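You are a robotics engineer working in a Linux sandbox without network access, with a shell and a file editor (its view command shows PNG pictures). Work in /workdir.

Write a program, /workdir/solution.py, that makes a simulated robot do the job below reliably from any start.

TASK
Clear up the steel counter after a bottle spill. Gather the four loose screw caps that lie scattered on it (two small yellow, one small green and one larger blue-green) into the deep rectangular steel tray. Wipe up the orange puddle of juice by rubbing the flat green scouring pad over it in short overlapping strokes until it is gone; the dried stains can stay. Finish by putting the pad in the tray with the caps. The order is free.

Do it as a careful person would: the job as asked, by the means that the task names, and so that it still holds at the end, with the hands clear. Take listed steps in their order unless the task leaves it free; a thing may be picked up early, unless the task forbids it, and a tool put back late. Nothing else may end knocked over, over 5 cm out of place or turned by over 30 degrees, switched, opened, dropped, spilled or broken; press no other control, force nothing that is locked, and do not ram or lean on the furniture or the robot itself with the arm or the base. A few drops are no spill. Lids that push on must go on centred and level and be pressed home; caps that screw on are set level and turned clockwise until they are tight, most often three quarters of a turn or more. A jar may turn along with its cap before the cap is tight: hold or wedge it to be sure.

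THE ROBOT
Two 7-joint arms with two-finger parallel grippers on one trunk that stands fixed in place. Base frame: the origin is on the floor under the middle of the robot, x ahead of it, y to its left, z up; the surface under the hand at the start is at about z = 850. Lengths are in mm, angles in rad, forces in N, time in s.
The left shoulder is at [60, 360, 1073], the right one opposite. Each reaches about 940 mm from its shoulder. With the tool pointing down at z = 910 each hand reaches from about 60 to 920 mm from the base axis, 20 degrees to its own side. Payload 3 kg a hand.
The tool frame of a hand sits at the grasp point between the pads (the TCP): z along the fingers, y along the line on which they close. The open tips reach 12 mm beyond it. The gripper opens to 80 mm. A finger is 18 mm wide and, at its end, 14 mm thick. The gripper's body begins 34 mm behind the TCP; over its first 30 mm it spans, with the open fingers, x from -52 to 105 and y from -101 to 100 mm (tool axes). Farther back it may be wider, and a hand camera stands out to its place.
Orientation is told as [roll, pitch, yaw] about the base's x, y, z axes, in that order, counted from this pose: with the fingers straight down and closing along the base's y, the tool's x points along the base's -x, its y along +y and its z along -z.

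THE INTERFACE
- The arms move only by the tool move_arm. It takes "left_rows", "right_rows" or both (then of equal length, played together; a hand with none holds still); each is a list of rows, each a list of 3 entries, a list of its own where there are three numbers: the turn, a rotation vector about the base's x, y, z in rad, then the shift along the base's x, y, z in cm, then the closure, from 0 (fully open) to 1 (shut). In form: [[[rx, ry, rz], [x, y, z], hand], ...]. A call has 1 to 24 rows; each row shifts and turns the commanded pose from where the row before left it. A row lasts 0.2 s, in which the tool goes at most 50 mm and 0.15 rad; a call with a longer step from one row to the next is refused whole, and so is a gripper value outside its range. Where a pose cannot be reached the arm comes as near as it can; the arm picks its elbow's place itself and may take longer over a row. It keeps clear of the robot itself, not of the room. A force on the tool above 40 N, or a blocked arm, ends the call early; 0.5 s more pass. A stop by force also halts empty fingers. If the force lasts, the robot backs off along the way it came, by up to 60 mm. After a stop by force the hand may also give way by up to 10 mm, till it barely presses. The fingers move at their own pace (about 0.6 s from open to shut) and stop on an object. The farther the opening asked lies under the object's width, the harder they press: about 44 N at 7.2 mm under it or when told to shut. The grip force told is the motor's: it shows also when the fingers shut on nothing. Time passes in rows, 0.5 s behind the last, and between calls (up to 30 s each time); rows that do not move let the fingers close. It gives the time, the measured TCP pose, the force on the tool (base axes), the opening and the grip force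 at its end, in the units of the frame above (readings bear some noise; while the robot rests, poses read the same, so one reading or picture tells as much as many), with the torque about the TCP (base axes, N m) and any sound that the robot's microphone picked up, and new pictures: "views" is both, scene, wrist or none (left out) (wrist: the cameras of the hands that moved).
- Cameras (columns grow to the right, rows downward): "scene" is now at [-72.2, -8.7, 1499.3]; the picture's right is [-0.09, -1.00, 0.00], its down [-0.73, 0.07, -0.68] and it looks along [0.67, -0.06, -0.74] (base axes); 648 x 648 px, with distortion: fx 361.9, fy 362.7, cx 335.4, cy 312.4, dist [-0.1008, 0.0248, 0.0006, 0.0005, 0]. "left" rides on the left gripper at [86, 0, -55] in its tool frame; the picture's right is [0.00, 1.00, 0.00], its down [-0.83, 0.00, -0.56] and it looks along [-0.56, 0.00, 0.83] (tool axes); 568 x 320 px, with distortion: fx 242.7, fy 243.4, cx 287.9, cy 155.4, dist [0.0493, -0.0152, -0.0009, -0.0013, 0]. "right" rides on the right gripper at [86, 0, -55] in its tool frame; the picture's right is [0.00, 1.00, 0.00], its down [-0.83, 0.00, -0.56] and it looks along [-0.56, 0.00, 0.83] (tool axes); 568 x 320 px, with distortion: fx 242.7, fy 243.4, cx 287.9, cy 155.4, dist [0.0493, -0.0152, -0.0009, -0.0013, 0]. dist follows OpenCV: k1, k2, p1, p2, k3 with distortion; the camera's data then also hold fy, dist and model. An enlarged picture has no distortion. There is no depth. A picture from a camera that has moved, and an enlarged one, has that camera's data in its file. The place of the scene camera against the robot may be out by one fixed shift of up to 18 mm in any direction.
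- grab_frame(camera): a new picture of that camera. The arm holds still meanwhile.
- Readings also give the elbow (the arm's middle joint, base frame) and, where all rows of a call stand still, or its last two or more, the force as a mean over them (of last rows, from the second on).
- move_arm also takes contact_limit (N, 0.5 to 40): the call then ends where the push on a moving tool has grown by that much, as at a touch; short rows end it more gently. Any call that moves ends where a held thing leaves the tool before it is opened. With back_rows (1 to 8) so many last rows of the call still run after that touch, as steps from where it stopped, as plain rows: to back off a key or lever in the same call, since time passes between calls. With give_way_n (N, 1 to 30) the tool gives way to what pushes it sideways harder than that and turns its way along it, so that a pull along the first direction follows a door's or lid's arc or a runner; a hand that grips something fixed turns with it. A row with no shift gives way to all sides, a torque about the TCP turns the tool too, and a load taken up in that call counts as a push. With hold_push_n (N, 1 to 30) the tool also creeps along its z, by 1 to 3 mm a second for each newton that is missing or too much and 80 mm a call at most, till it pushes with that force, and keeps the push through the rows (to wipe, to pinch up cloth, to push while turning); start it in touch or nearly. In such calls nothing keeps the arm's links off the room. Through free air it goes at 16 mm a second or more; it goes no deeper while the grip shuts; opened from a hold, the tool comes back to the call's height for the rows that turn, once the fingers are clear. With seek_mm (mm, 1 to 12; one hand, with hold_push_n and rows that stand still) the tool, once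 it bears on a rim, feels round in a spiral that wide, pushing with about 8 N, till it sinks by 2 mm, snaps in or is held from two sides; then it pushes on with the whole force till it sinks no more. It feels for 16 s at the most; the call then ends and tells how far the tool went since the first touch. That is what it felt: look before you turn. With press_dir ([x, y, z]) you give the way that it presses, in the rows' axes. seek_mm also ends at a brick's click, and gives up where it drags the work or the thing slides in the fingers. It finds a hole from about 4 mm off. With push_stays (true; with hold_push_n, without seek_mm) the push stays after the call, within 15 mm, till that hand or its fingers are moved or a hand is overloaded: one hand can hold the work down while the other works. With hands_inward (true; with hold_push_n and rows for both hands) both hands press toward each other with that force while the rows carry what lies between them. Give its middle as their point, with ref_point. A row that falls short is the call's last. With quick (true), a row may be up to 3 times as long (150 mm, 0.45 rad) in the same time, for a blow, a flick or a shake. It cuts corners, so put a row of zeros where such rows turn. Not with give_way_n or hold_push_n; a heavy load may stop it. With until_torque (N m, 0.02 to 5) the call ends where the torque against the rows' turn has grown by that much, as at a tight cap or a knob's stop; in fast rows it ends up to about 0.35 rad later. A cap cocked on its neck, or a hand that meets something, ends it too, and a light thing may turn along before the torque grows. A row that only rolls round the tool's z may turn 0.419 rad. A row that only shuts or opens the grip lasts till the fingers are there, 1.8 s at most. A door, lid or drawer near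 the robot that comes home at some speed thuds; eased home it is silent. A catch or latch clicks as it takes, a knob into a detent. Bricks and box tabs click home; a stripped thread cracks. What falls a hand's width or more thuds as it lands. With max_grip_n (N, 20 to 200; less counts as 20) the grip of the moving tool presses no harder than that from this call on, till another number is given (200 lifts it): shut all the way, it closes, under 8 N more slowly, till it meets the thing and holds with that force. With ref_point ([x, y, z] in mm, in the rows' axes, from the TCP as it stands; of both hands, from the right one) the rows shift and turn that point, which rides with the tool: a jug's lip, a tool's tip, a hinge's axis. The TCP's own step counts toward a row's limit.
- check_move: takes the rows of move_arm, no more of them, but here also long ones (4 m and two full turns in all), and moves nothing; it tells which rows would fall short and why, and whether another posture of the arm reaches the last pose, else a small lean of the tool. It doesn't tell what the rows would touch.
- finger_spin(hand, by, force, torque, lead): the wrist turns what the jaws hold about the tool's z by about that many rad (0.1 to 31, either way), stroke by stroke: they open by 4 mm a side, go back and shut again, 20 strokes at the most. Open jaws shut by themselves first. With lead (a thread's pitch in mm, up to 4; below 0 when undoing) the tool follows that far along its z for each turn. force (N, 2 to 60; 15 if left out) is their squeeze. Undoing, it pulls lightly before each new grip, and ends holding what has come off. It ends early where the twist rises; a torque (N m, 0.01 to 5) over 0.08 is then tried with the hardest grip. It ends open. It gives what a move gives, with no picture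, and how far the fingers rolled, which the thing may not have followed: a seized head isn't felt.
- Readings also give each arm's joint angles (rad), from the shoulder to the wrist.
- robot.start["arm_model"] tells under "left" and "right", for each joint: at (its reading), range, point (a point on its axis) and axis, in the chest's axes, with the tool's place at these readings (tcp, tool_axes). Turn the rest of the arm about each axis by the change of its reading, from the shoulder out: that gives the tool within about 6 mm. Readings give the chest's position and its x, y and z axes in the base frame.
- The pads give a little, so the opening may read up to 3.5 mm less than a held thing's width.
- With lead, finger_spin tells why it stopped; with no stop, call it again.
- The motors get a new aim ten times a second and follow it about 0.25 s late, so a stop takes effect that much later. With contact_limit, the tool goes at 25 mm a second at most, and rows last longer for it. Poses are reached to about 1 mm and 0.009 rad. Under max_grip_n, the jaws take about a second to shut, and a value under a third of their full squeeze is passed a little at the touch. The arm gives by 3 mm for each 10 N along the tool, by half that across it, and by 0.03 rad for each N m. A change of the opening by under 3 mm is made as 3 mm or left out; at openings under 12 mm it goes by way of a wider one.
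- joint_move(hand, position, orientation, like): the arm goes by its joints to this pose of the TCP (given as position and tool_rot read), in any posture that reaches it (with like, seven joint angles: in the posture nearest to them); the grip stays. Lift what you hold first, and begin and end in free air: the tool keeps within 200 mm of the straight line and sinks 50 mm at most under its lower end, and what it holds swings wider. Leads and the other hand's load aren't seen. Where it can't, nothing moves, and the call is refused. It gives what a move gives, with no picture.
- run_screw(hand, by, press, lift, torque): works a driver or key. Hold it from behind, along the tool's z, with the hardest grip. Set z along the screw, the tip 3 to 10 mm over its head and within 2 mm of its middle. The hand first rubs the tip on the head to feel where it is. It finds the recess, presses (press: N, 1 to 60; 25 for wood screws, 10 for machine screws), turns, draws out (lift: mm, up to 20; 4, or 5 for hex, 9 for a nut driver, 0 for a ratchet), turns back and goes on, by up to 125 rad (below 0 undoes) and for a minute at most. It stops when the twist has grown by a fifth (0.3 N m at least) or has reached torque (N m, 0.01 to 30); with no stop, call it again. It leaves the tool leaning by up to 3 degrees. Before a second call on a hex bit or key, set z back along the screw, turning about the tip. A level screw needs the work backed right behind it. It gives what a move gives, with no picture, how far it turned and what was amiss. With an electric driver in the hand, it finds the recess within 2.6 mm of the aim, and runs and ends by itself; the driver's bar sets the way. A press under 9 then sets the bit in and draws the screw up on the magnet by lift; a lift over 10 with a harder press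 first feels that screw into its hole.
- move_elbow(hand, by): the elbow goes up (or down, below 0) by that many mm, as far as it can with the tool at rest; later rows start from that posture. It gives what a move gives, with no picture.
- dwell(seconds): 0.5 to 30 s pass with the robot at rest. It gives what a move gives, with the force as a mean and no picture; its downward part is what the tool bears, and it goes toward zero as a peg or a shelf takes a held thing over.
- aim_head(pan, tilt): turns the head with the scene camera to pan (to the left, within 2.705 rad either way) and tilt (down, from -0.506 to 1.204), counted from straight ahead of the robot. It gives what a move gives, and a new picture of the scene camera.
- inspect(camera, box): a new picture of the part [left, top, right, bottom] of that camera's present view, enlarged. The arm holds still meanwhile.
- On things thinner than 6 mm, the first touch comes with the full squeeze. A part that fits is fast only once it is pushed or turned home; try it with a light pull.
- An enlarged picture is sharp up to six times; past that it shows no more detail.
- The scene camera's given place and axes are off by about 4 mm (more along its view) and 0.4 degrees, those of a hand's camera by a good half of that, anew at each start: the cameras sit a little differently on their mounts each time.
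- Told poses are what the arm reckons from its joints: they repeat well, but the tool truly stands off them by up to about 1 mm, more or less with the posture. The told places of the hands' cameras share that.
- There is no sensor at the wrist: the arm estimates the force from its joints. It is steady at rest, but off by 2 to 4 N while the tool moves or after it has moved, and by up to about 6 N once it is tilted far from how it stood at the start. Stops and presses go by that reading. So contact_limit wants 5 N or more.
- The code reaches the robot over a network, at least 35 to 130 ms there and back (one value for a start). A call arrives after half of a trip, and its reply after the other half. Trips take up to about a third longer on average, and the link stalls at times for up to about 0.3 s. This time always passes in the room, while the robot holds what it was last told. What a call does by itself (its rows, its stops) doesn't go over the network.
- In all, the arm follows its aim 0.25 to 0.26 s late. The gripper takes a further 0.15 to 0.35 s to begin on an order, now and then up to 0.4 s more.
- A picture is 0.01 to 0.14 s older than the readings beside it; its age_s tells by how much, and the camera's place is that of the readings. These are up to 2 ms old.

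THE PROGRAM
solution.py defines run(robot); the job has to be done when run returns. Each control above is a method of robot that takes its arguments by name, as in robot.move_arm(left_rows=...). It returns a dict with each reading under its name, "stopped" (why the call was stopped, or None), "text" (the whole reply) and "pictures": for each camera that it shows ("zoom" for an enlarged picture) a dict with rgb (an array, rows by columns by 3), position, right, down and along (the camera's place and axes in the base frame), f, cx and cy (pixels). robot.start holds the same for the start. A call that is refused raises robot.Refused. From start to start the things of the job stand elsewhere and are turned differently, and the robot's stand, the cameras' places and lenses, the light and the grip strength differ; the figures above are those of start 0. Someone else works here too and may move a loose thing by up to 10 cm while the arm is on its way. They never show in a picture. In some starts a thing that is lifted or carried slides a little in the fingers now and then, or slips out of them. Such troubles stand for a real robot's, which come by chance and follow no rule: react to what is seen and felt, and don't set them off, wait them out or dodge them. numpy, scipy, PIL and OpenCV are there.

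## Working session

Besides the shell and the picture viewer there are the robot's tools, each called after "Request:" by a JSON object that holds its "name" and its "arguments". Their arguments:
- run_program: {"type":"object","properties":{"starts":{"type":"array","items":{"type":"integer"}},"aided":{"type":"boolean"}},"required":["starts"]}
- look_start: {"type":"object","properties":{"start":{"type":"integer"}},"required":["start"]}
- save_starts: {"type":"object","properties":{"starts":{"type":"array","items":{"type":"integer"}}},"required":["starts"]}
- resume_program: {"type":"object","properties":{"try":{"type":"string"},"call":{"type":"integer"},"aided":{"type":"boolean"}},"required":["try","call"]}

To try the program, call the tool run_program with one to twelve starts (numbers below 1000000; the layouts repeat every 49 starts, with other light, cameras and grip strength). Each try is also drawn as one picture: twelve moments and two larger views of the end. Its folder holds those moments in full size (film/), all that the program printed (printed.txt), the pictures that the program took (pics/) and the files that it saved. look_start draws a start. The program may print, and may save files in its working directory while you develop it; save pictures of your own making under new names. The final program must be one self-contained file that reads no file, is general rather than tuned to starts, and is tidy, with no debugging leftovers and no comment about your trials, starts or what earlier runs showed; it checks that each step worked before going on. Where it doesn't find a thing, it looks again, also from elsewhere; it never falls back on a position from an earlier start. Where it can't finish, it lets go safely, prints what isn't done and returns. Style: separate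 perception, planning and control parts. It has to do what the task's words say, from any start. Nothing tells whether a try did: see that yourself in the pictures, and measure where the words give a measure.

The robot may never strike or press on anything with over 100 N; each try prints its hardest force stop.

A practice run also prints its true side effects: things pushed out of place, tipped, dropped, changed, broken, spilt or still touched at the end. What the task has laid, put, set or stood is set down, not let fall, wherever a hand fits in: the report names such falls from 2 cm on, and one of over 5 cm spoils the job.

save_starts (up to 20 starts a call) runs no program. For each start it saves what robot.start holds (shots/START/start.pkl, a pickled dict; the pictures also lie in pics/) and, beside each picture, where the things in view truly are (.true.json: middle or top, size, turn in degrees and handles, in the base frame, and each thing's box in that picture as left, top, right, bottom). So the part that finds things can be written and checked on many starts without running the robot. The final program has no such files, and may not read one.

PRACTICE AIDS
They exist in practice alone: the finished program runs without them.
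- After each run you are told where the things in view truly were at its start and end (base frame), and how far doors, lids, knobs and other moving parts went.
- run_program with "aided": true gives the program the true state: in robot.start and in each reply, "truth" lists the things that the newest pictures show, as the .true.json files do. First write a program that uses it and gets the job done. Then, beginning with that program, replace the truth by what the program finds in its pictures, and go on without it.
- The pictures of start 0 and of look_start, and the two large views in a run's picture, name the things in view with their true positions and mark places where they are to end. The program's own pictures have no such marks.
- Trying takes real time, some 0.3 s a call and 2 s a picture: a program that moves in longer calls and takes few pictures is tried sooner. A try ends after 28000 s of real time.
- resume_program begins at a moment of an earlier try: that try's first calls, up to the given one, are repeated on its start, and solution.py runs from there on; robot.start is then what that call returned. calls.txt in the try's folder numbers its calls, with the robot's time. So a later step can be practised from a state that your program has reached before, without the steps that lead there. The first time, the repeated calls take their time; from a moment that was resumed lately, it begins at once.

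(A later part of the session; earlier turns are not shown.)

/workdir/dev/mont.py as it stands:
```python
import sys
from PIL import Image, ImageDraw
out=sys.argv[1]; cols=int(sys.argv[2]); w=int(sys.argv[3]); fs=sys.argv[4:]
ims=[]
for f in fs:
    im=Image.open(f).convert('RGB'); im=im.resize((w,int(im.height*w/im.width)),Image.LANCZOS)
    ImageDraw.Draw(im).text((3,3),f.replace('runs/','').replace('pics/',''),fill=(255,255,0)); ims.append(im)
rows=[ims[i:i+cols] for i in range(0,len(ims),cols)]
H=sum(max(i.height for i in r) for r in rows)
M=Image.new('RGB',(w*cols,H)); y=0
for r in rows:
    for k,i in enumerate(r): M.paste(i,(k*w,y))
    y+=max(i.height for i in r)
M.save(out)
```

View /workdir/dev/a.png

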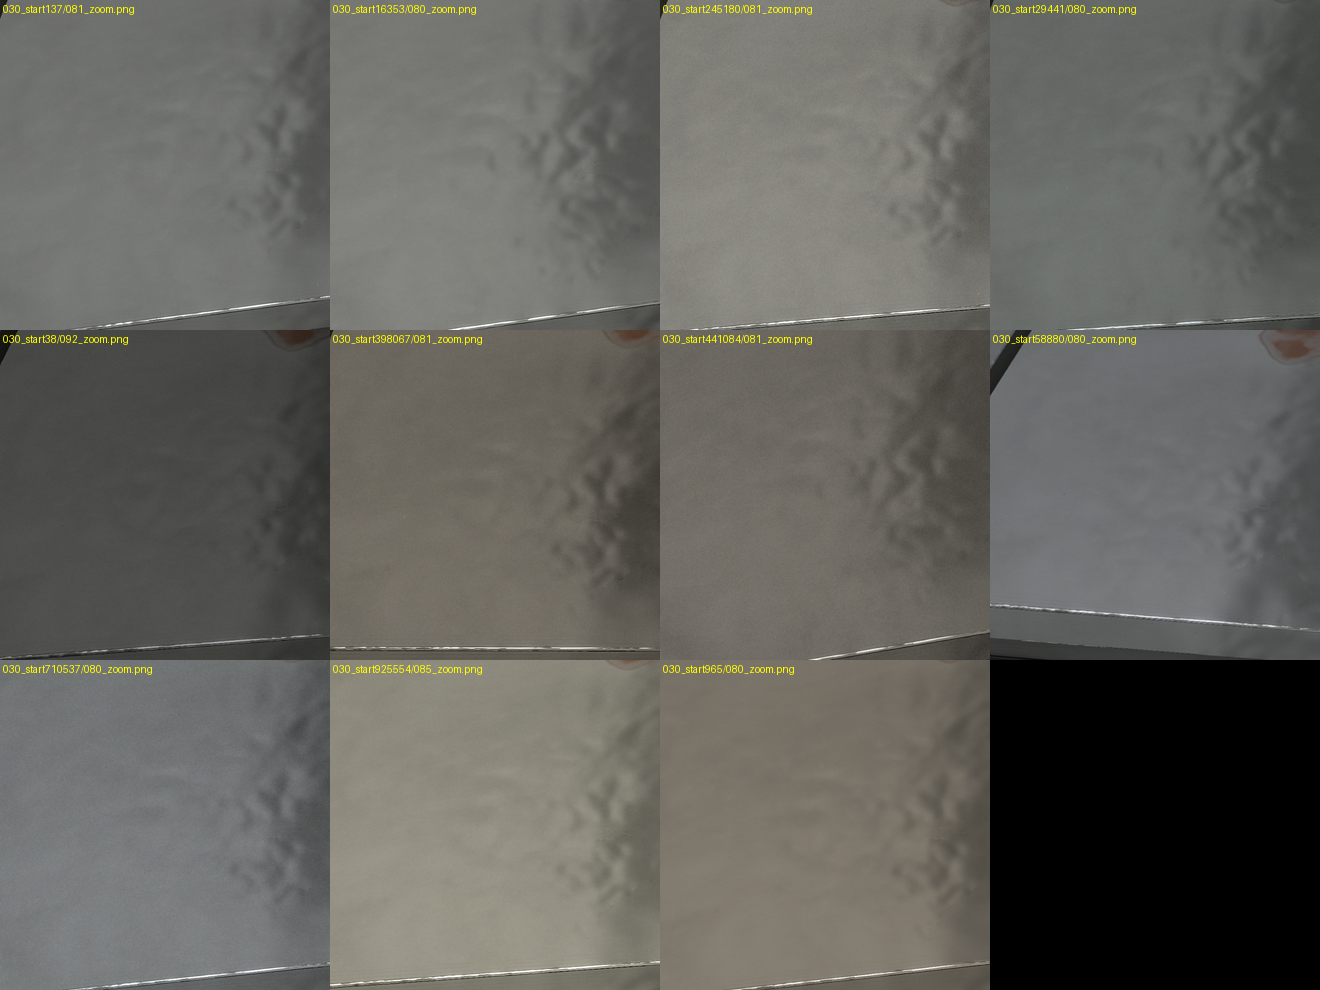

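View /workdir/dev/b.png

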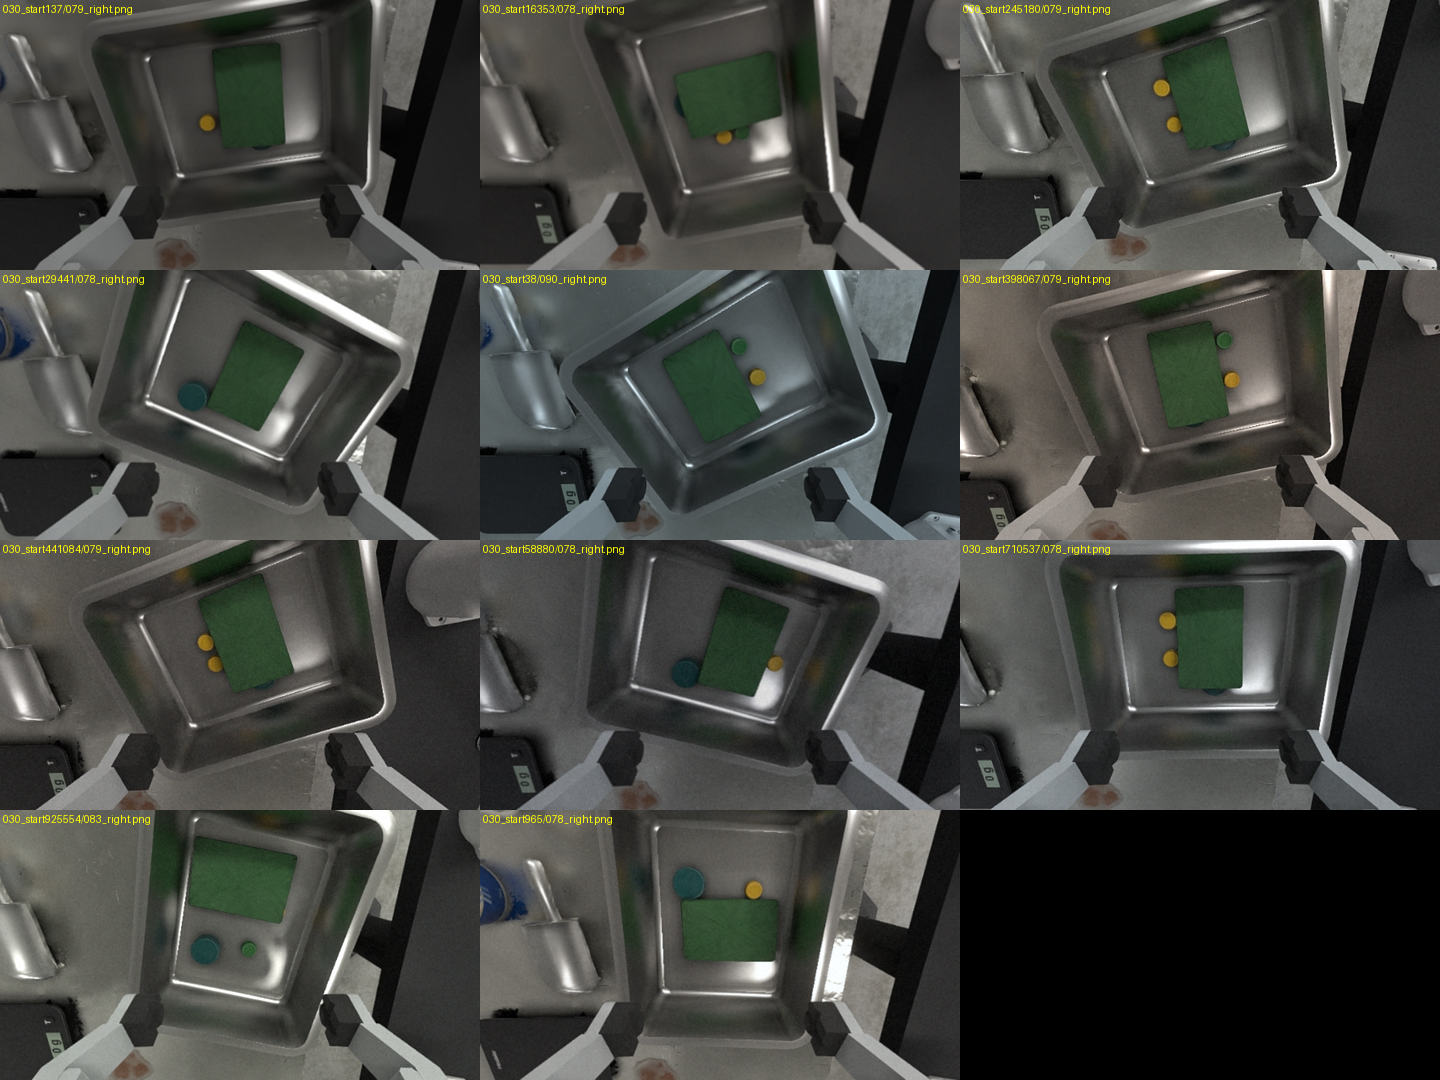

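```bash
cd /workdir; ls runs/030_start925554/pics | grep png | tr '\n' ' '; cat runs/030_start925554/printed.txt; python3 dev/mont.py dev/a.png 4 400 $(ls runs/030_start925554/pics/0[345]*_{left,right}.png | sort | head -16)
```

```text
000_left.png 000_right.png 000_scene.png 001_left.png 001_right.png 001_scene.png 002_right.png 003_right.png 003_scene.png 005_right.png 009_right.png 009_scene.png 013_right.png 015_right.png 015_scene.png 017_right.png 021_right.png 021_scene.png 025_right.png 029_left.png 029_scene.png 031_left.png 035_left.png 035_scene.png 039_left.png 041_left.png 041_scene.png 043_left.png 047_left.png 047_scene.png 051_left.png 053_left.png 053_scene.png 055_left.png 070_left.png 070_scene.png 071_zoom.png 072_left.png 072_scene.png 076_left.png 080_left.png 080_right.png 080_scene.png 081_right.png 082_left.png 082_right.png 082_scene.png 083_right.png 084_left.png 084_right.png 084_scene.png 085_zoom.png Looking again: the left hand does not hold its load.
The caps and the pad are in the tray, and the puddle is wiped up.ls: cannot access 'runs/030_start925554/pics/0[345]*_right.png': No such file or directory
```

View /workdir/dev/a.png

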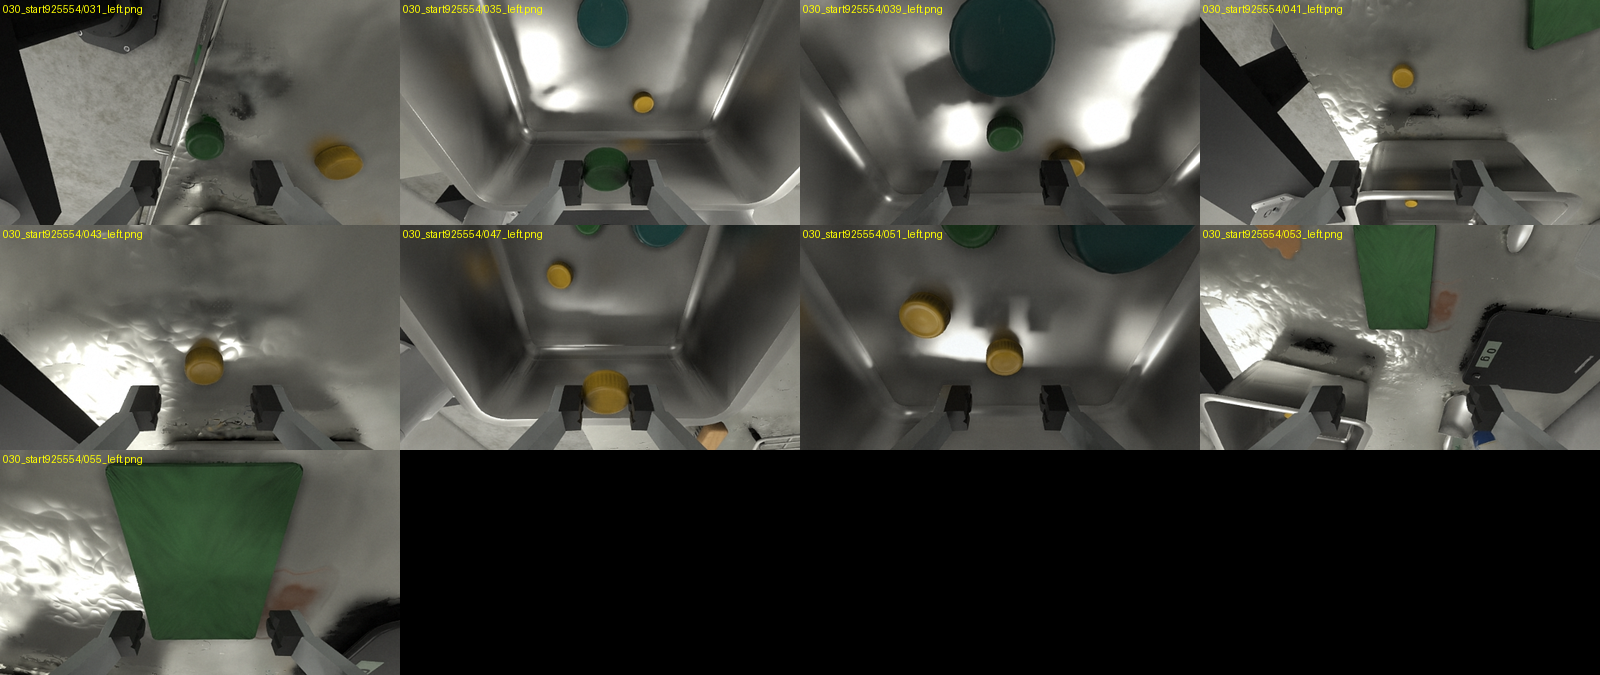

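```bash
cd /workdir; d=runs/030_start925554/pics; python3 dev/mont.py dev/a.png 2 600 $d/070_left.png $d/072_left.png $d/076_left.png $d/081_right.png; sed -n 70,82p runs/030_start925554/calls.txt
```

```text
70 195.8 s move_arm
71 198.9 s move_arm
72 199.0 s inspect
```

View /workdir/dev/a.png

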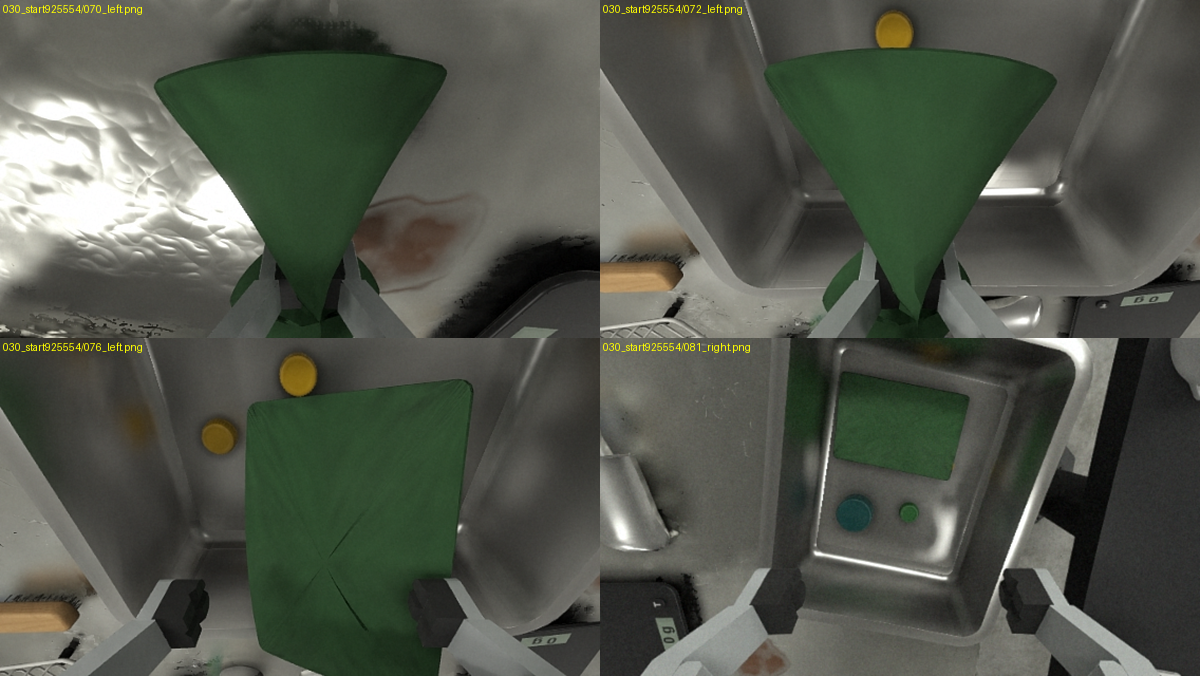

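```bash
cd /workdir; wc -l runs/030_start925554/calls.txt; tail -22 runs/030_start925554/calls.txt; cat dev/exp_stick.py | head -60; ls runs | grep -v "_start[0-9]*$" | head; ls -d runs/01[0-9]* | tr '\n' ' ' | cut -c1-900
```

```text
72 runs/030_start925554/calls.txt
51 145.6 s move_arm
52 148.1 s move_arm
53 149.3 s move_arm
54 154.7 s move_arm
55 160.1 s move_arm
56 161.1 s move_arm
57 162.4 s move_arm
58 164.2 s move_arm
59 164.3 s inspect
60 168.1 s move_arm
61 175.2 s move_arm
62 177.0 s move_arm
63 179.0 s move_arm
64 180.8 s move_arm
65 182.2 s move_arm
66 183.9 s move_arm
67 186.8 s move_arm
68 189.7 s move_arm
69 192.9 s move_arm
70 195.8 s move_arm
71 198.9 s move_arm
72 199.0 s inspect


def clings(arm, colour):
    v = View(arm.rig.pictures[arm.side])
    ys = np.linspace(-1, 1, 41) * (arm.opening / 2 - 2)
    px = v.project(arm.pose.to_base(box_points([0], ys, [0]))).round().astype(int)
    m = v.mask(colour, True)[px[:, 1], px[:, 0]] > 0
    return (float(np.mean(ys[m])) if m.mean() > 0.4 else None)

def dev_stick(conds, cycles):
    def go(self):
        rng = np.random.default_rng(int(abs(self.rig.arms[0].pose.position[0]) * 10))
        self.survey()
        small = round(self.tray.xy[0] / 10) in (54, 55, 58, 59)
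        kind = CAP_KINDS[0 if small else 2]
        cap = min(of_kind(self.loose, kind), key=lambda c: c.xy[1])
        OP = 2 * (kind.radius + CAP_GAP)
        arm = self.rig.arms[1]
        yaw = math.pi / 2
        arm.set_opening(OP)
        arm.move([(Pose(at_height(cap.xy, TRAVEL_Z), yaw), FAST)], views="wrist")
        cap, _ = self.sight_cap(arm, cap)
        home = cap.xy + [0, -25]
        xy = cap.xy
        for i in range(cycles):
            tip, force = ((1, 25.0), (3, 25.0))[i % 3 == 0] if small else conds[i % len(conds)]
            lean = math.radians(rng.choice([0, 0, 0, 7, 14]))
            dy = math.radians(rng.uniform(2, 6) * rng.choice([-1, 1]))
            z = COUNTER_Z + tip_depth(lean) + tip
            g = Pose(at_height(xy + rng.uniform(-1.5, 1.5, 2), z), yaw + dy, lean)
            arm.set_opening(OP)
            arm.move([(g.at_z(z + 30), STEADY), (g, GUARDED)])
            arm.grip(0.0, max_grip_n=force)
            w1 = arm.opening
            rest = Pose(at_height(home, COUNTER_Z + 11), yaw)
            try:
                arm.move([(g.at_z(z + 15), SLOW), (rest.at_z(z + 12), SLOW)])
            except StepFailed as e:
                _out(f"R abort {e}"); return
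            arm.feel_to(rest)
            w2 = arm.opening; xy = arm.pose.position[:2]
            arm.grip(w2 + 14)
            arm.move([(rest.at_z(z + 32), STEADY)], views="wrist")
            side = clings(arm, kind.colour)
            if side is None:
                seen, _ = self.sight_cap(arm, replace(cap, xy=xy))
                if seen and distance(seen.xy, xy) < 25: xy = seen.xy
                else: _out(f"R unseen {seen}")
            _out(f"R tip {kind.colour}{tip} force {force} dy {math.degrees(dy):.1f} w {w1} {w2} stuck {side}")
            if side is not None:
                for name in ("roll", "roll2", "push", "lean", "twist", "twist", "lean", "twist"):
                    try:
                        arm.set_opening(2 * kind.radius + 5)
                        arm.move([(rest.at_z(z + 14), STEADY)])
                        xaxis = arm.axes[:, 0]
                        def rot(axis, a, n=2): arm.rig.play({arm: [[(axis * a / n).tolist(), [0, 0, 0], arm.closure]] * n})
                        def down(mm): arm.rig.play({arm: [[[0, 0, 0], [0, 0, -0.3], arm.closure]] * int(mm / 3)}, contact_limit=10.0)
                        sg = 1 if side > 0 else -1
                        if name == "push": down(18)
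                        if name == "roll": rot(xaxis, -sg * 0.17); down(18)
runs/010_start104583 runs/010_start12309 runs/010_start220028 runs/010_start30394 runs/010_start343068 runs/010_start451310 runs/010_start58717 runs/010_start600026 runs/010_start7015 runs/010_start731004 runs/010_start77779 runs/010_start888884 runs/011_start1042 runs/011_start451310 runs/011_start492 runs/011_start77779 runs/012_start1042 runs/012_start1091 runs/012_start30394 runs/012_start451310 runs/012_start451359 runs/012_start492 runs/012_start541 runs/012_start77779 runs/013_start1006 runs/013_start1028 runs/013_start1030 runs/013_start1033 runs/013_start104583 runs/013_start343068 runs/013_start451310 runs/013_start77779 runs/014_start1006 runs/014_start104583 runs/014_start343068 runs/014_start58717 runs/015_start1006 runs/015_start1028 runs/015_start1030 runs/015_start1033 runs/015_start492 runs/015_start545 runs/016_start1042 runs/016_start2021 runs/016_start3061 runs/016_st
```

```bash
cd /workdir; cat dev/final.sh; cat dev/build.sh; wc -l src/*.py; cat src/p3_control.py
```

```text
#!/bin/bash
cd /workdir
cat src/p0_head.py src/p1_perception.py src/p2_planning.py src/p3_control.py | grep -vE '^\s+log(_move)?\(' > solution.py
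python3 -m py_compile solution.py
python3 - <<'P'
import ast,re
s=open('solution.py').read(); t=ast.parse(s)
names=set()
for n in ast.walk(t):
    if isinstance(n,(ast.FunctionDef,ast.ClassDef)): names.add(n.name)
    if isinstance(n,ast.Name) and isinstance(n.ctx,ast.Store): names.add(n.id)
    if isinstance(n,ast.Attribute) and isinstance(n.ctx,ast.Store): names.add(n.attr)
    if isinstance(n,ast.arg): names.add(n.arg)
    if isinstance(n,ast.alias): names.add((n.asname or n.name).split('.')[0])
print('used once:',[n for n in names if len(re.findall(r'\b'+n+r'\b',s))<2])
print('long:',[i+1 for i,l in enumerate(s.split('\n')) if len(l)>100], 'lines',s.count('\n'))
P
#!/bin/bash
cd /workdir
cat src/p0_head.py src/p1_perception.py src/p2_planning.py src/p3_control.py dev/devlog.py > solution.py
[ -n "$1" ] && echo "$1" >> solution.py
python3 -m py_compile solution.py
  166 src/p0_head.py
  363 src/p1_perception.py
  270 src/p2_planning.py
  743 src/p3_control.py
 1542 total
# ---------------------------------------------------------------------------- control

FAST, STEADY, SLOW, GUARDED, CREEP = 45.0, 25.0, 10.0, 7.5, 3.6   # mm per row
CREEP_LENGTH = 21.0
ROW_TURN = 0.13
ROWS_PER_CALL = 24
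TOUCH_N = 8.0
TRAY_PUSH_N = 18.0
LEAST_GRIP_N = 5.0
CAP_GRIP_N = 25.0
PAD_GRIP_N = 200.0
PINCH_PUSH_N = (11.0, 13.0, 16.0, 19.0)
SPREAD_PUSH_N = 12.0
WIPE_PUSH_N = 9.0
WIPE_STEP = 15.0
WIPE_PASSES = 4
LOOK_OPENING = 14.0
JUICE_SPECK = 20          # mm2 of tint that may be mere grain
MAX_SCENE_SHIFT = 45.0
PRISE_TILTS = (0.16, -0.16, 0.16, -0.16)
ATTEMPTS = 8
ROUNDS = 2
HEAD_AIMS = ((-0.1, 0.85), (-0.45, 0.8), (0.3, 0.8))


class StepFailed(Exception):
    """A step did not do what it was meant to; the job looks again and retries."""


class Arm:
    """One arm: its readings, its moves and what it carries."""

    def __init__(self, rig, side):
        self.rig, self.side = rig, side
        start = rig.robot.start
        shoulder = np.add(start["chest position"], start["arm_model"][side]["point"][0])
        self.reach = Reach(shoulder, 1.0 if side == "left" else -1.0)
        self.closure = 1 - self.opening / FULL_OPENING
        self.yaw_hint = 0.0
        self.load = None
        self.picked_at = None

    def reading(self, name):
        return np.array(self.rig.readings[f"{self.side}_{name}"], float)

    @property
    def opening(self):
        return float(self.reading("gripper_width"))

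    @property
    def axes(self):
        return Rotation.from_euler("xyz", self.reading("tool_rot")).as_matrix() @ FINGERS_DOWN

    @property
    def pose(self):
        _, pitch, yaw = self.reading("tool_rot")
        return Pose(self.reading("position"), self.yaw_hint + wrap(yaw - self.yaw_hint), -pitch)

    @property
    def holds_load(self):
        """Whether the jaws press on something as wide as what they are meant to hold."""
        if self.reading("grip_force") < LEAST_GRIP_N:
            return False
        if isinstance(self.load, Cap):
            return 0.5 * self.load.kind.height < self.opening < 2 * self.load.kind.radius + 6
        return self.load is not None and 1.5 < self.opening < 4 * PAD_THICKNESS

    def check_load(self):
        if not self.holds_load:
            raise StepFailed(f"the {self.side} hand does not hold its load")

    def set_opening(self, opening):
        """The opening that the next rows ask for."""
        self.closure = 1 - min(opening, FULL_OPENING) / FULL_OPENING

    def rows(self, legs):
        """Rows along straight legs, each a pose and the step per row."""
        rows, last, axes = [], self.pose, self.axes
        for pose, step in legs:
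            turn = math.hypot(pose.yaw - last.yaw, pose.lean - last.lean)
            shift = pose.position - last.position
            count = max(1, math.ceil(np.linalg.norm(shift) / step), math.ceil(turn / ROW_TURN))
            for share in np.arange(1, count + 1) / count:
                between = tool_axes(last.yaw + share * (pose.yaw - last.yaw),
                                    last.lean + share * (pose.lean - last.lean))
                turn_vector = Rotation.from_matrix(between @ axes.T).as_rotvec()
                turn_vector *= min(1.0, 1.1 * ROW_TURN / max(np.linalg.norm(turn_vector), 1e-9))
                rows.append([turn_vector.tolist(), (shift / count / 10).tolist(), self.closure])
                axes = Rotation.from_rotvec(turn_vector).as_matrix() @ axes
            last = pose
        return rows

    def still_rows(self, count):
        return [[[0.0] * 3, [0.0] * 3, self.closure]] * count

    def move(self, legs, **options):
        """Follow the legs; the hand must end at the last pose."""
        stopped = self.rig.play({self: self.rows(legs)}, **options)
        if stopped or distance(self.pose.position, legs[-1][0].position) > 15:
            raise StepFailed(f"the {self.side} hand did not arrive ({stopped or 'out of reach'})")

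    def feel_to(self, pose):
        """Move until pose or a light touch, slowly at the end; gives how far above pose it ends."""
        legs = [(pose, CREEP)]
        back = self.pose.position - pose.position
        if np.linalg.norm(back) > 2 * CREEP_LENGTH:
            nearly = pose.position + CREEP_LENGTH * back / np.linalg.norm(back)
            legs.insert(0, (replace(pose, position=nearly), GUARDED))
        self.rig.play({self: self.rows(legs)}, contact_limit=TOUCH_N)
        return self.pose.position[2] - pose.position[2]

    def grip(self, opening, rows=2, **options):
        self.set_opening(opening)
        self.rig.play({self: self.still_rows(rows)}, **options)

    def take(self, load, place):
        self.load, self.picked_at = load, place
        self.check_load()

    def release(self):
        self.grip(FULL_OPENING if isinstance(self.load, Pad) else self.opening + CAP_GAP + 1)
        self.load = None

    def prise(self, tilt, depth):
        """Tilt the hand sideways and sink by depth at the most, until it touches."""
        tilting = [(self.axes[:, 0] * tilt / 2).tolist(), [0.0] * 3, self.closure]
        sinking = [[0.0] * 3, [0.0, 0.0, -CREEP / 10], self.closure]
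        rows = [tilting] * 2 + [sinking] * round(depth / CREEP)
        self.rig.play({self: rows}, contact_limit=TOUCH_N)

    def occluders(self, own_camera):
        """Point clouds whose hulls cover the parts of this arm that a camera may see."""
        pose, half = self.pose, self.opening / 2
        finger = np.concatenate([box_points([-13, 13], [half - 4, half + 20], [15, -5]),
                                 box_points([-13, 13], [half + 6, half + 32], [-34])])
        parts = [finger, finger * [1, -1, 1]]
        if isinstance(self.load, Pad):
            parts.append(box_points([-70, 70], [-52, 52], [32, -8]))
        elif self.load is not None:
            parts.append(box_points([-half - 5, half + 5], [-half, half], [18, -12]))
        if own_camera:
            return [pose.to_base(part) for part in parts]
        parts += [box_points([-35, 35], [-104, 104], [-34, -100]),
                  box_points([-52, 105], [-22, 22], [-34, -100])]
        ball = box_points([-60, 60], [-60, 60], [-60, 60])
        joints = [self.reach.shoulder, self.reading("elbow"),
                  *pose.to_base([[0, 0, -WRIST_LENGTH], [0, 0, -150.0]])]
        links = [np.concatenate([a + ball, b + ball]) for a, b in zip(joints, joints[1:])]
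        return [pose.to_base(part) for part in parts] + links


class Rig:
    """The robot: plays rows, and keeps the newest readings and pictures."""

    def __init__(self, robot):
        self.robot = robot
        self.readings = dict(robot.start)
        self.pictures = robot.start["pictures"]
        self.tints = {camera: colour_cast(picture) for camera, picture in self.pictures.items()}
        self.arms = [Arm(self, "left"), Arm(self, "right")]
        self.scene_shift = np.zeros(3)

    def call(self, control, **arguments):
        try:
            return getattr(self.robot, control)(**arguments)
        except self.robot.Refused as refusal:
            raise StepFailed(f"{control} was refused ({refusal})") from refusal

    def play(self, rows_by_arm, views=None, **options):
        """Play the arms' rows together; gives the reason if they were stopped."""
        count = max(len(rows) for rows in rows_by_arm.values())
        padded = {arm: rows + arm.still_rows(count - len(rows))
                  for arm, rows in rows_by_arm.items()}
        for first in range(0, count, ROWS_PER_CALL):
            last = first + ROWS_PER_CALL
            arguments = {f"{arm.side}_rows": rows[first:last] for arm, rows in padded.items()}
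            if views and last >= count:
                arguments["views"] = views
            reply = self.call("move_arm", **arguments, **options)
            self.readings.update(reply)
            self.pictures = reply.get("pictures") or {}
            for arm, rows in padded.items():
                arm.yaw_hint += sum(row[0][2] for row in rows[first:last]) / 2
                arm.yaw_hint = arm.pose.yaw
                log_move(self, arm, reply, options)
            if reply["stopped"]:
                return reply["stopped"]
        return None

    def aim_head(self, pan, tilt):
        self.pictures = self.call("aim_head", pan=pan, tilt=tilt)["pictures"]

    def correct_scene(self, offset):
        """Shift the scene camera's given place by offset, if that is plausible; gives the shift."""
        shift = at_height(offset, 0.0)
        if np.linalg.norm(self.scene_shift + shift) > MAX_SCENE_SHIFT:
            return np.zeros(3)
        self.scene_shift += shift
        return shift

    def view(self, camera):
        """The camera's view as things now stand."""
        if camera not in self.pictures:
            self.pictures = {**self.pictures, **self.call("grab_frame", camera=camera)["pictures"]}
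        return self._view(self.pictures[camera], camera)

    def scene_close_up(self, xy, half):
        """An enlarged view from the scene camera of the counter round xy."""
        scene = self.view("scene")
        square = box_points([-half, half], [-half, half], [0])
        corners = scene.project(at_height(xy, COUNTER_Z) + square)
        size = np.array(scene.clear.shape[::-1])
        box = [*np.clip(corners.min(0), 0, size - 20), *np.clip(corners.max(0), 20, size)]
        reply = self.call("inspect", camera="scene", box=[int(edge) for edge in box])
        return self._view(reply["pictures"]["zoom"], "scene")

    def _view(self, picture, camera):
        if camera == "scene":
            picture = {**picture, "position": picture["position"] + self.scene_shift}
        hidden = [cloud for arm in self.arms for cloud in arm.occluders(arm.side == camera)]
        return View(picture, self.tints.get(camera), hidden)


class Job:
    """The whole job: what is known of the counter, and the steps that change it."""

    def __init__(self, robot):
        self.rig = Rig(robot)
        self.tray = self.pad = self.puddle = None
        self.tray_home = None
        self.stored, self.loose, self.setbacks = [], [], []
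        self.wiped = False
        self.surveyed = False
        self.failed_pinches = 0
        self.viewpoint = 0

    # Looking.

    def spot_tray(self):
        """A rough pose of the tray from the scene camera, turning the head if it has to."""
        for aim in (None,) + HEAD_AIMS:
            if aim:
                self.rig.aim_head(*aim)
            scene = self.rig.view("scene")
            self.note_puddle(find_puddle(scene))
            tray = (self.tray and find_tray(scene, self.tray)) or find_tray(scene)
            if tray:
                self.note_tray(tray)
                return scene
        raise StepFailed("the tray is not in sight")

    def raise_hands(self):
        """Bring both hands high up, one on each side of the tray; one that is across goes first."""
        for arm in self.rig.arms:
            if arm.reach.outward * (self.tray.xy[1] - arm.pose.position[1]) > TRAY_HALF[1] / 2:
                self.make_way(arm, self.tray.xy)
                arm.move(self.legs_to(arm, plan_look(self.tray, arm.reach)))
        rows = {}
        for arm in self.rig.arms:
            arm.set_opening(LOOK_OPENING)
            rows[arm] = arm.rows(self.legs_to(arm, plan_look(self.tray, arm.reach, self.viewpoint)))
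        self.rig.play(rows, views="both")

    def look_into_tray(self):
        """The view of a hand's camera straight down into the tray."""
        looks = {arm: plan_look_into(self.tray, arm.reach) for arm in self.rig.arms}
        arm = min(looks, key=lambda arm: arm.reach.stretch(looks[arm]))
        self.make_way(arm, self.tray.xy)
        arm.set_opening(FULL_OPENING)
        arm.move(self.legs_to(arm, looks[arm]), views="wrist")
        return self.rig.view(arm.side)

    def survey(self):
        """Find everything anew: from both sides of the tray, from the head and from above."""
        if self.tray is None:
            self.spot_tray()
        self.raise_hands()
        sides = [self.rig.view(arm.side) for arm in self.rig.arms]
        scene = self.spot_tray()
        above = self.look_into_tray()
        tray = find_tray(above, self.tray)
        if tray:
            scene.position += self.rig.correct_scene(tray.xy - self.tray.xy)
            self.note_tray(tray)
        views = sides + [scene, above]
        self.note_caps(sort_caps([above], self.tray)[0], sort_caps(views, self.tray)[1])
        self.pad = max(filter(None, map(find_pad, views)), key=lambda pad: pad.fit, default=None)
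        for view in sides + [scene]:
            self.note_puddle(find_puddle(view))
        self.surveyed = True
        log("survey", self.tray, "stored", self.stored, "loose", self.loose, self.pad, self.puddle and self.puddle.xy, self.rig.scene_shift)

    def follow_tray(self):
        """Check the tray with the scene camera; tells whether it has been moved."""
        moved = find_moved_tray(self.rig.view("scene"), self.tray)
        if moved:
            log("TRAY MOVED", moved)
            self.note_tray(moved)
        return moved is not None

    def note_tray(self, tray):
        """The caps in the tray go along with it."""
        if self.tray:
            tray = replace(tray, yaw=self.tray.yaw + wrap(tray.yaw - self.tray.yaw, math.pi))
            self.stored = [replace(cap, xy=tray.to_base(self.tray.to_local(cap.xy)))
                           for cap in self.stored]
        self.tray = tray

    def note_caps(self, in_tray, loose):
        """A cap that was set in the tray counts as there, unless two cameras see it outside."""
        stored = []
        for kind in CAP_KINDS:
            inside = max(of_kind(in_tray, kind), of_kind(self.stored, kind), key=len)
            outside = sum(cap.sightings > 1 for cap in of_kind(loose, kind))
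< truncated lines 343-431 >
...L_Z)
            arm.move(self.legs_to(arm, above, PAD_TRAVEL_Z))
            arm.feel_to(arm.picked_at)
        except StepFailed:
            if arm.holds_load:
                arm.feel_to(arm.pose.at_z(COUNTER_Z + FINGER_REACH + 2))
        if isinstance(arm.load, Cap) and arm.holds_load:
            self.leave_cap(arm)

    def let_go(self):
        """Set down whatever a hand still holds, and draw the hands up."""
        for arm in self.rig.arms:
            if arm.load is not None:
                arm.grip(0.0, rows=4)
            if arm.holds_load:
                self.put_back(arm)
            if arm.load is not None:
                arm.release()
            if arm.pose.position[2] < TRAVEL_Z - 15:
                self.rig.play({arm: arm.rows([(self.way_up(arm.pose), SLOW)])})

    # The caps.

    def gather_caps(self):
        while any(self.lacking(kind) for kind in CAP_KINDS):
            cap = self.next_cap()
            if cap is None:
                self.viewpoint += 1
                raise StepFailed("a cap is not in sight")
            if self.trouble(cap) and self.tray.outside_by(cap.xy) < CAP_ROOM:
                self.make_room(cap)
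            self.loose = [other for other in self.loose if not cap.same_as(other)]
            self.setbacks.append(cap)
            arm = self.pick_cap(cap)
            self.setbacks.pop()
            if not reaches_tray(self.tray, arm.reach):
                self.lay_beside_tray(arm)
                arm = self.pick_cap(self.leave_cap(arm))
            self.store_cap(arm)

    def trouble(self, cap):
        """How often picking a cap at this place has failed."""
        return sum(cap.same_as(other) for other in self.setbacks)

    def next_cap(self):
        """Of the likeliest caps, the one that has given least trouble; then from right to left."""
        wanted = []
        for kind in CAP_KINDS:
            hopeful = [cap for cap in of_kind(self.loose, kind)
                       if self.trouble(cap) <= 2 * cap.sightings]
            hopeful.sort(key=lambda cap: (self.trouble(cap) - 2 * cap.sightings, -cap.fit))
            wanted += hopeful[:self.lacking(kind)]
        return min(wanted, key=lambda cap: (self.trouble(cap), cap.xy[1]), default=None)

    def make_room(self, cap):
        """Ease the tray a little away from a cap that lies too close to it for the hand."""
        if self.tray_home is None:
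            self.tray_home = self.tray.xy
        shift = plan_tray_shift(self.tray, self.tray_home, cap.xy)
        if shift is None:
            return
        arm, touch = self.choose_arm(
            self.tray.xy + shift, lambda reach: plan_tray_push(self.tray, shift, reach),
            for_tray=True)
        clear = touch.shifted(-25 * shift / np.linalg.norm(shift))
        log("shift tray", shift, touch)
        arm.set_opening(PINCH_OPENING)
        arm.move(self.legs_to(arm, clear.at_z(TRAVEL_Z)))
        arm.move([(clear, GUARDED)], contact_limit=TOUCH_N)
        self.rig.play({arm: arm.rows([(touch.shifted(shift), CREEP)])}, contact_limit=TRAY_PUSH_N)
        arm.move([(touch, SLOW), (touch.at_z(TRAVEL_Z), STEADY)])
        self.survey()

    def sight_cap(self, arm, cap):
        """The cap as the hand's camera now sees it, wherever it lies, and the clutter round it."""
        view = self.rig.view(arm.side)
        seen = of_kind(sort_caps([view], self.tray)[1], cap.kind)
        if not seen:
            return None, []
        cap = min(seen, key=lambda other: distance(other.xy, cap.xy) - 100 * other.fit)
        return cap, coloured_spots(view, cap.xy, 110.0)

    def hover_over_cap(self, arm, cap, grasp):
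        """Sight the cap from above the grasp, or failing that from higher up and further back."""
        self.make_way(arm, cap.xy)
        for pose in (grasp.backed_to(TRAVEL_Z), grasp.backed_to(LOOK_Z).shifted([-70.0, 0.0])):
            arm.move(self.legs_to(arm, pose), views="both")
            self.follow_tray()
            seen, clutter = self.sight_cap(arm, cap)
            if seen:
                return seen, clutter
        raise StepFailed(f"the {cap.kind.colour} cap is not where it was seen")

    def pick_cap(self, cap):
        """Come over the cap, find it afresh, check it on the way down, and grip it."""
        clutter = [other.xy for other in self.loose]
        arm, grasp = self.choose_arm(
            cap.xy, lambda reach: plan_cap_grasp(cap, self.tray, clutter, reach, reach.working_yaw),
            for_tray=True)
        arm.set_opening(2 * (cap.kind.radius + CAP_GAP))
        name, doubted = f"the {cap.kind.colour} cap", None
        for _ in range(5):
            hover = grasp.backed_to(TRAVEL_Z)
            cap, clutter = self.hover_over_cap(arm, cap, grasp)
            grasp = plan_cap_grasp(cap, self.tray, clutter, arm.reach, grasp.yaw)
            log("hover", cap, grasp, grasp and room_beside(grasp, self.tray))
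            if grasp is None:
                raise StepFailed(f"no grasp reaches {name}")
            if distance(grasp.backed_to(TRAVEL_Z).position, hover.position) > 40:
                continue
            arm.move([(grasp.backed_to(TRAVEL_Z), STEADY)])
            near = grasp.backed_to(COUNTER_Z + cap.kind.height + FINGER_REACH + 15)
            arm.move([(near, GUARDED)], contact_limit=TOUCH_N, views="wrist")
            seen, _ = self.sight_cap(arm, cap)
            log("near", seen)
            if seen and distance(seen.xy, cap.xy) < 10:
                grasp = grasp.shifted((seen.xy - cap.xy) / 3)
            elif doubted is None or distance(doubted.xy, cap.xy) > 4:
                doubted = cap
                continue
            if arm.feel_to(grasp) > 4:
                raise StepFailed(f"the fingers met something beside {name}")
            arm.grip(0.0, max_grip_n=CAP_GRIP_N)
            arm.take(cap, grasp)
            return arm
        raise StepFailed(f"{name} does not keep its place")

    def leave_cap(self, arm):
        """Open the jaws, rise a little, and give the cap as seen lying there.

        A cap that clings to a finger is prised off against the surface under it.
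        """
        held, down = arm.load, arm.pose
        arm.release()
        for tilt in PRISE_TILTS + (None,):
            arm.move([(self.way_up(down, down.position[2] + 30), STEADY)], views="wrist")
            view = self.rig.view(arm.side)
            for cap in of_kind(find_caps(view), held.kind):
                if distance(cap.xy, down.position[:2]) < 20:
                    return cap
            if not colour_at_fingers(view, held.kind.colour, arm.pose, arm.opening):
                raise StepFailed(f"the {held.kind.colour} cap is not where it was set down")
            log("CLINGS")
            if tilt:
                arm.prise(tilt, 40.0)
        arm.load = held
        raise StepFailed(f"the {held.kind.colour} cap clings to a finger")

    def store_cap(self, arm):
        kind, grasp = arm.load.kind, arm.picked_at
        rest = self.lay_in_tray(
            arm, lambda: plan_cap_rest(kind, grasp, self.tray, self.stored, arm.reach), TRAVEL_Z)
        self.stored.append(self.leave_cap(arm))
        log("placed", self.stored[-1])
        arm.move([(rest.at_z(TRAVEL_Z), STEADY)])

    # The pad.

    def use_pad(self):
        """Wipe up the puddle with the pad, and lay the pad in the tray."""
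        if self.wiped and self.pad_stored:
            return
        arm = self.pick_pad()
        if not self.wiped:
            self.wipe(arm)
        if not reaches_tray(self.tray, arm.reach):
            self.leave_pad(arm, self.lay_beside_tray)
            arm = self.pick_pad()
        self.leave_pad(arm, self.lay_pad_in_tray)
        if not self.pad_stored:
            raise StepFailed("the pad does not lie in the tray")

    def pick_pad(self):
        """Come over the pad, find it afresh, check it on the way down, and pinch it."""
        pad = self.pad
        if pad is None:
            self.viewpoint += 1
            raise StepFailed("the pad is not in sight")
        arm, pinch = self.choose_arm(
            pad.xy, lambda reach: plan_pad_pinch(pad, self.tray, reach, reach.working_yaw),
            for_tray=self.wiped)
        arm.set_opening(PINCH_OPENING)
        doubted = None
        for _ in range(5):
            arm.move(self.legs_to(arm, pinch.at_z(LOOK_Z)), views="both")
            self.follow_tray()
            pad = find_pad(self.rig.view(arm.side))
            pinch = pad and plan_pad_pinch(pad, self.tray, arm.reach, pinch.yaw)
            log("pad hover", pad, pinch)
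            if pinch is None:
                raise StepFailed("the pad is not where it was seen")
            if distance(pinch.position[:2], arm.pose.position[:2]) > 30:
                continue
            arm.move([(pinch.at_z(TRAVEL_Z), STEADY)])
            near = pinch.at_z(pinch.position[2] + 30)
            arm.move([(near, GUARDED)], contact_limit=TOUCH_N, views="wrist")
            still_there = pad_lies_at(self.rig.view(arm.side), pad)
            log("pad near", still_there)
            if still_there or (doubted and distance(doubted.xy, pad.xy) < 6):
                self.pinch_pad(arm, pad, pinch)
                return arm
            doubted = pad
        raise StepFailed("the pad does not keep its place")

    def pinch_pad(self, arm, pad, pinch):
        """Press the open fingers on the pad and shut them, so that a fold rises between them."""
        push = PINCH_PUSH_N[min(self.failed_pinches, len(PINCH_PUSH_N) - 1)]
        arm.feel_to(pinch.at_z(pinch.position[2] - 2))
        arm.grip(PINCH_OPENING, rows=5, hold_push_n=push, max_grip_n=PAD_GRIP_N)
        arm.grip(0.0, rows=6, hold_push_n=push)
        self.pad = None
        self.failed_pinches += 1
        arm.take(pad, pinch)
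        arm.move([(pinch.at_z(PAD_HOVER_Z + 4), SLOW)])
        arm.check_load()
        self.failed_pinches -= 1

    def carry_pad(self, arm, goal, **options):
        arm.move([(pose, STEADY) for pose in plan_pad_carry(arm.pose, goal, self.tray)], **options)
        arm.check_load()

    def wipe(self, arm):
        """Rub the pad over the puddle, and over whatever is left of it, until it is gone."""
        yaw = arm.pose.yaw
        if self.puddle is None:
            self.note_puddle(find_puddle(self.look_past_pad(arm)))
        if self.puddle is None:
            self.viewpoint += 1
            raise StepFailed("the puddle is not in sight")
        self.make_way(arm, self.puddle.xy)
        juice = self.puddle.outline
        for _ in range(WIPE_PASSES):
            strokes = plan_strokes(juice, yaw, self.tray)
            if len(strokes) < 2:
                raise StepFailed("the tray leaves no room to wipe")
            self.rub(arm, strokes)
            aside = plan_pad_aside(self.puddle, yaw, self.tray, arm.reach)
            self.carry_pad(arm, aside, views="both")
            if not self.rig.view("scene").shows(self.puddle.xy, 45.0):
                self.look_past_pad(arm)
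            juice = self.check_puddle()
            if self.wiped:
                return
        raise StepFailed("some juice is left")

    def look_past_pad(self, arm):
        """The scene camera's view with the pad lifted well out of the way."""
        away = replace(plan_look(self.tray, arm.reach), yaw=arm.pose.yaw, lean=0.0)
        arm.move(self.legs_to(arm, away), views="both")
        return self.rig.view("scene")

    def rub(self, arm, strokes):
        """Press the pad on the counter, follow the strokes, and lift it off."""
        self.carry_pad(arm, strokes[0].at_z(PAD_HOVER_Z))
        if arm.feel_to(strokes[0]) > 20:
            raise StepFailed("the pad met something above the counter")
        arm.grip(0.0, rows=3, hold_push_n=WIPE_PUSH_N)
        level = arm.pose.position[2]
        rows = arm.rows([(pose.at_z(level), WIPE_STEP) for pose in strokes[1:]])
        stopped = self.rig.play({arm: rows}, hold_push_n=WIPE_PUSH_N)
        if stopped:
            raise StepFailed(f"the strokes were cut short ({stopped})")
        arm.move([(strokes[-1].at_z(PAD_HOVER_Z + 4), SLOW)])
        arm.check_load()

    def check_puddle(self):
        """Look closely at the puddle's place; gives the spots where juice is left."""
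        view = self.rig.scene_close_up(self.puddle.xy, 110.0)
        juice = juice_left(view, self.puddle)
        log("juice left", len(juice), view.shows(self.puddle.xy, 45.0))
        self.wiped = len(juice) < JUICE_SPECK
        return juice

    def lay_pad_in_tray(self, arm):
        yaw = arm.pose.yaw
        return self.lay_in_tray(
            arm, lambda: plan_pad_rest(self.tray, self.stored, arm.reach, yaw), PAD_TRAVEL_Z)

    def leave_pad(self, arm, lower):
        """Lower the pad and let go; if it springs up between the fingers, spread it with a push."""
        held = arm.load
        for attempt in range(3):
            rest = lower(arm)
            if attempt:
                arm.grip(0.0, rows=3, hold_push_n=SPREAD_PUSH_N)
                arm.grip(FULL_OPENING, rows=6, hold_push_n=SPREAD_PUSH_N)
            arm.release()
            arm.move([(rest.at_z(PAD_TRAVEL_Z), STEADY)], views="wrist")
            view = self.rig.view(arm.side)
            if not colour_at_fingers(view, "green", arm.pose, arm.opening):
                self.pad = find_pad(view)
                break
            log("PAD WEDGED")
            arm.grip(0.0, rows=3)
            arm.take(held, arm.picked_at)
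        log("pad placed", self.pad)

    # The whole.

    def final_check(self):
        """See how the counter and the tray now stand, and leave the hands clear of both."""
        self.survey()
        self.raise_hands()
        if self.puddle is not None:
            self.check_puddle()

    def undone(self):
        items = [f"a {kind.colour} cap is not in the tray"
                 for kind in CAP_KINDS if self.lacking(kind)]
        if not self.wiped:
            items.append("the puddle is not wiped up")
        if not self.pad_stored:
            items.append("the pad is not in the tray")
        return items

    def persist(self, step):
        """Do a step; after a failure let go, look again and retry."""
        for _ in range(ATTEMPTS):
            try:
                if not self.surveyed:
                    self.survey()
                step()
                return
            except StepFailed as failure:
                print(f"Looking again: {failure}.")
                self.surveyed = False
                with contextlib.suppress(StepFailed):
                    self.let_go()

    def run(self):
        for _ in range(ROUNDS):
            for step in (self.gather_caps, self.use_pad, self.final_check):
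                self.persist(step)
            if not self.undone():
                print("The caps and the pad are in the tray, and the puddle is wiped up.")
                return
        print("Not done: " + "; ".join(self.undone()) + ".")


def run(robot):
    Job(robot).run()
```

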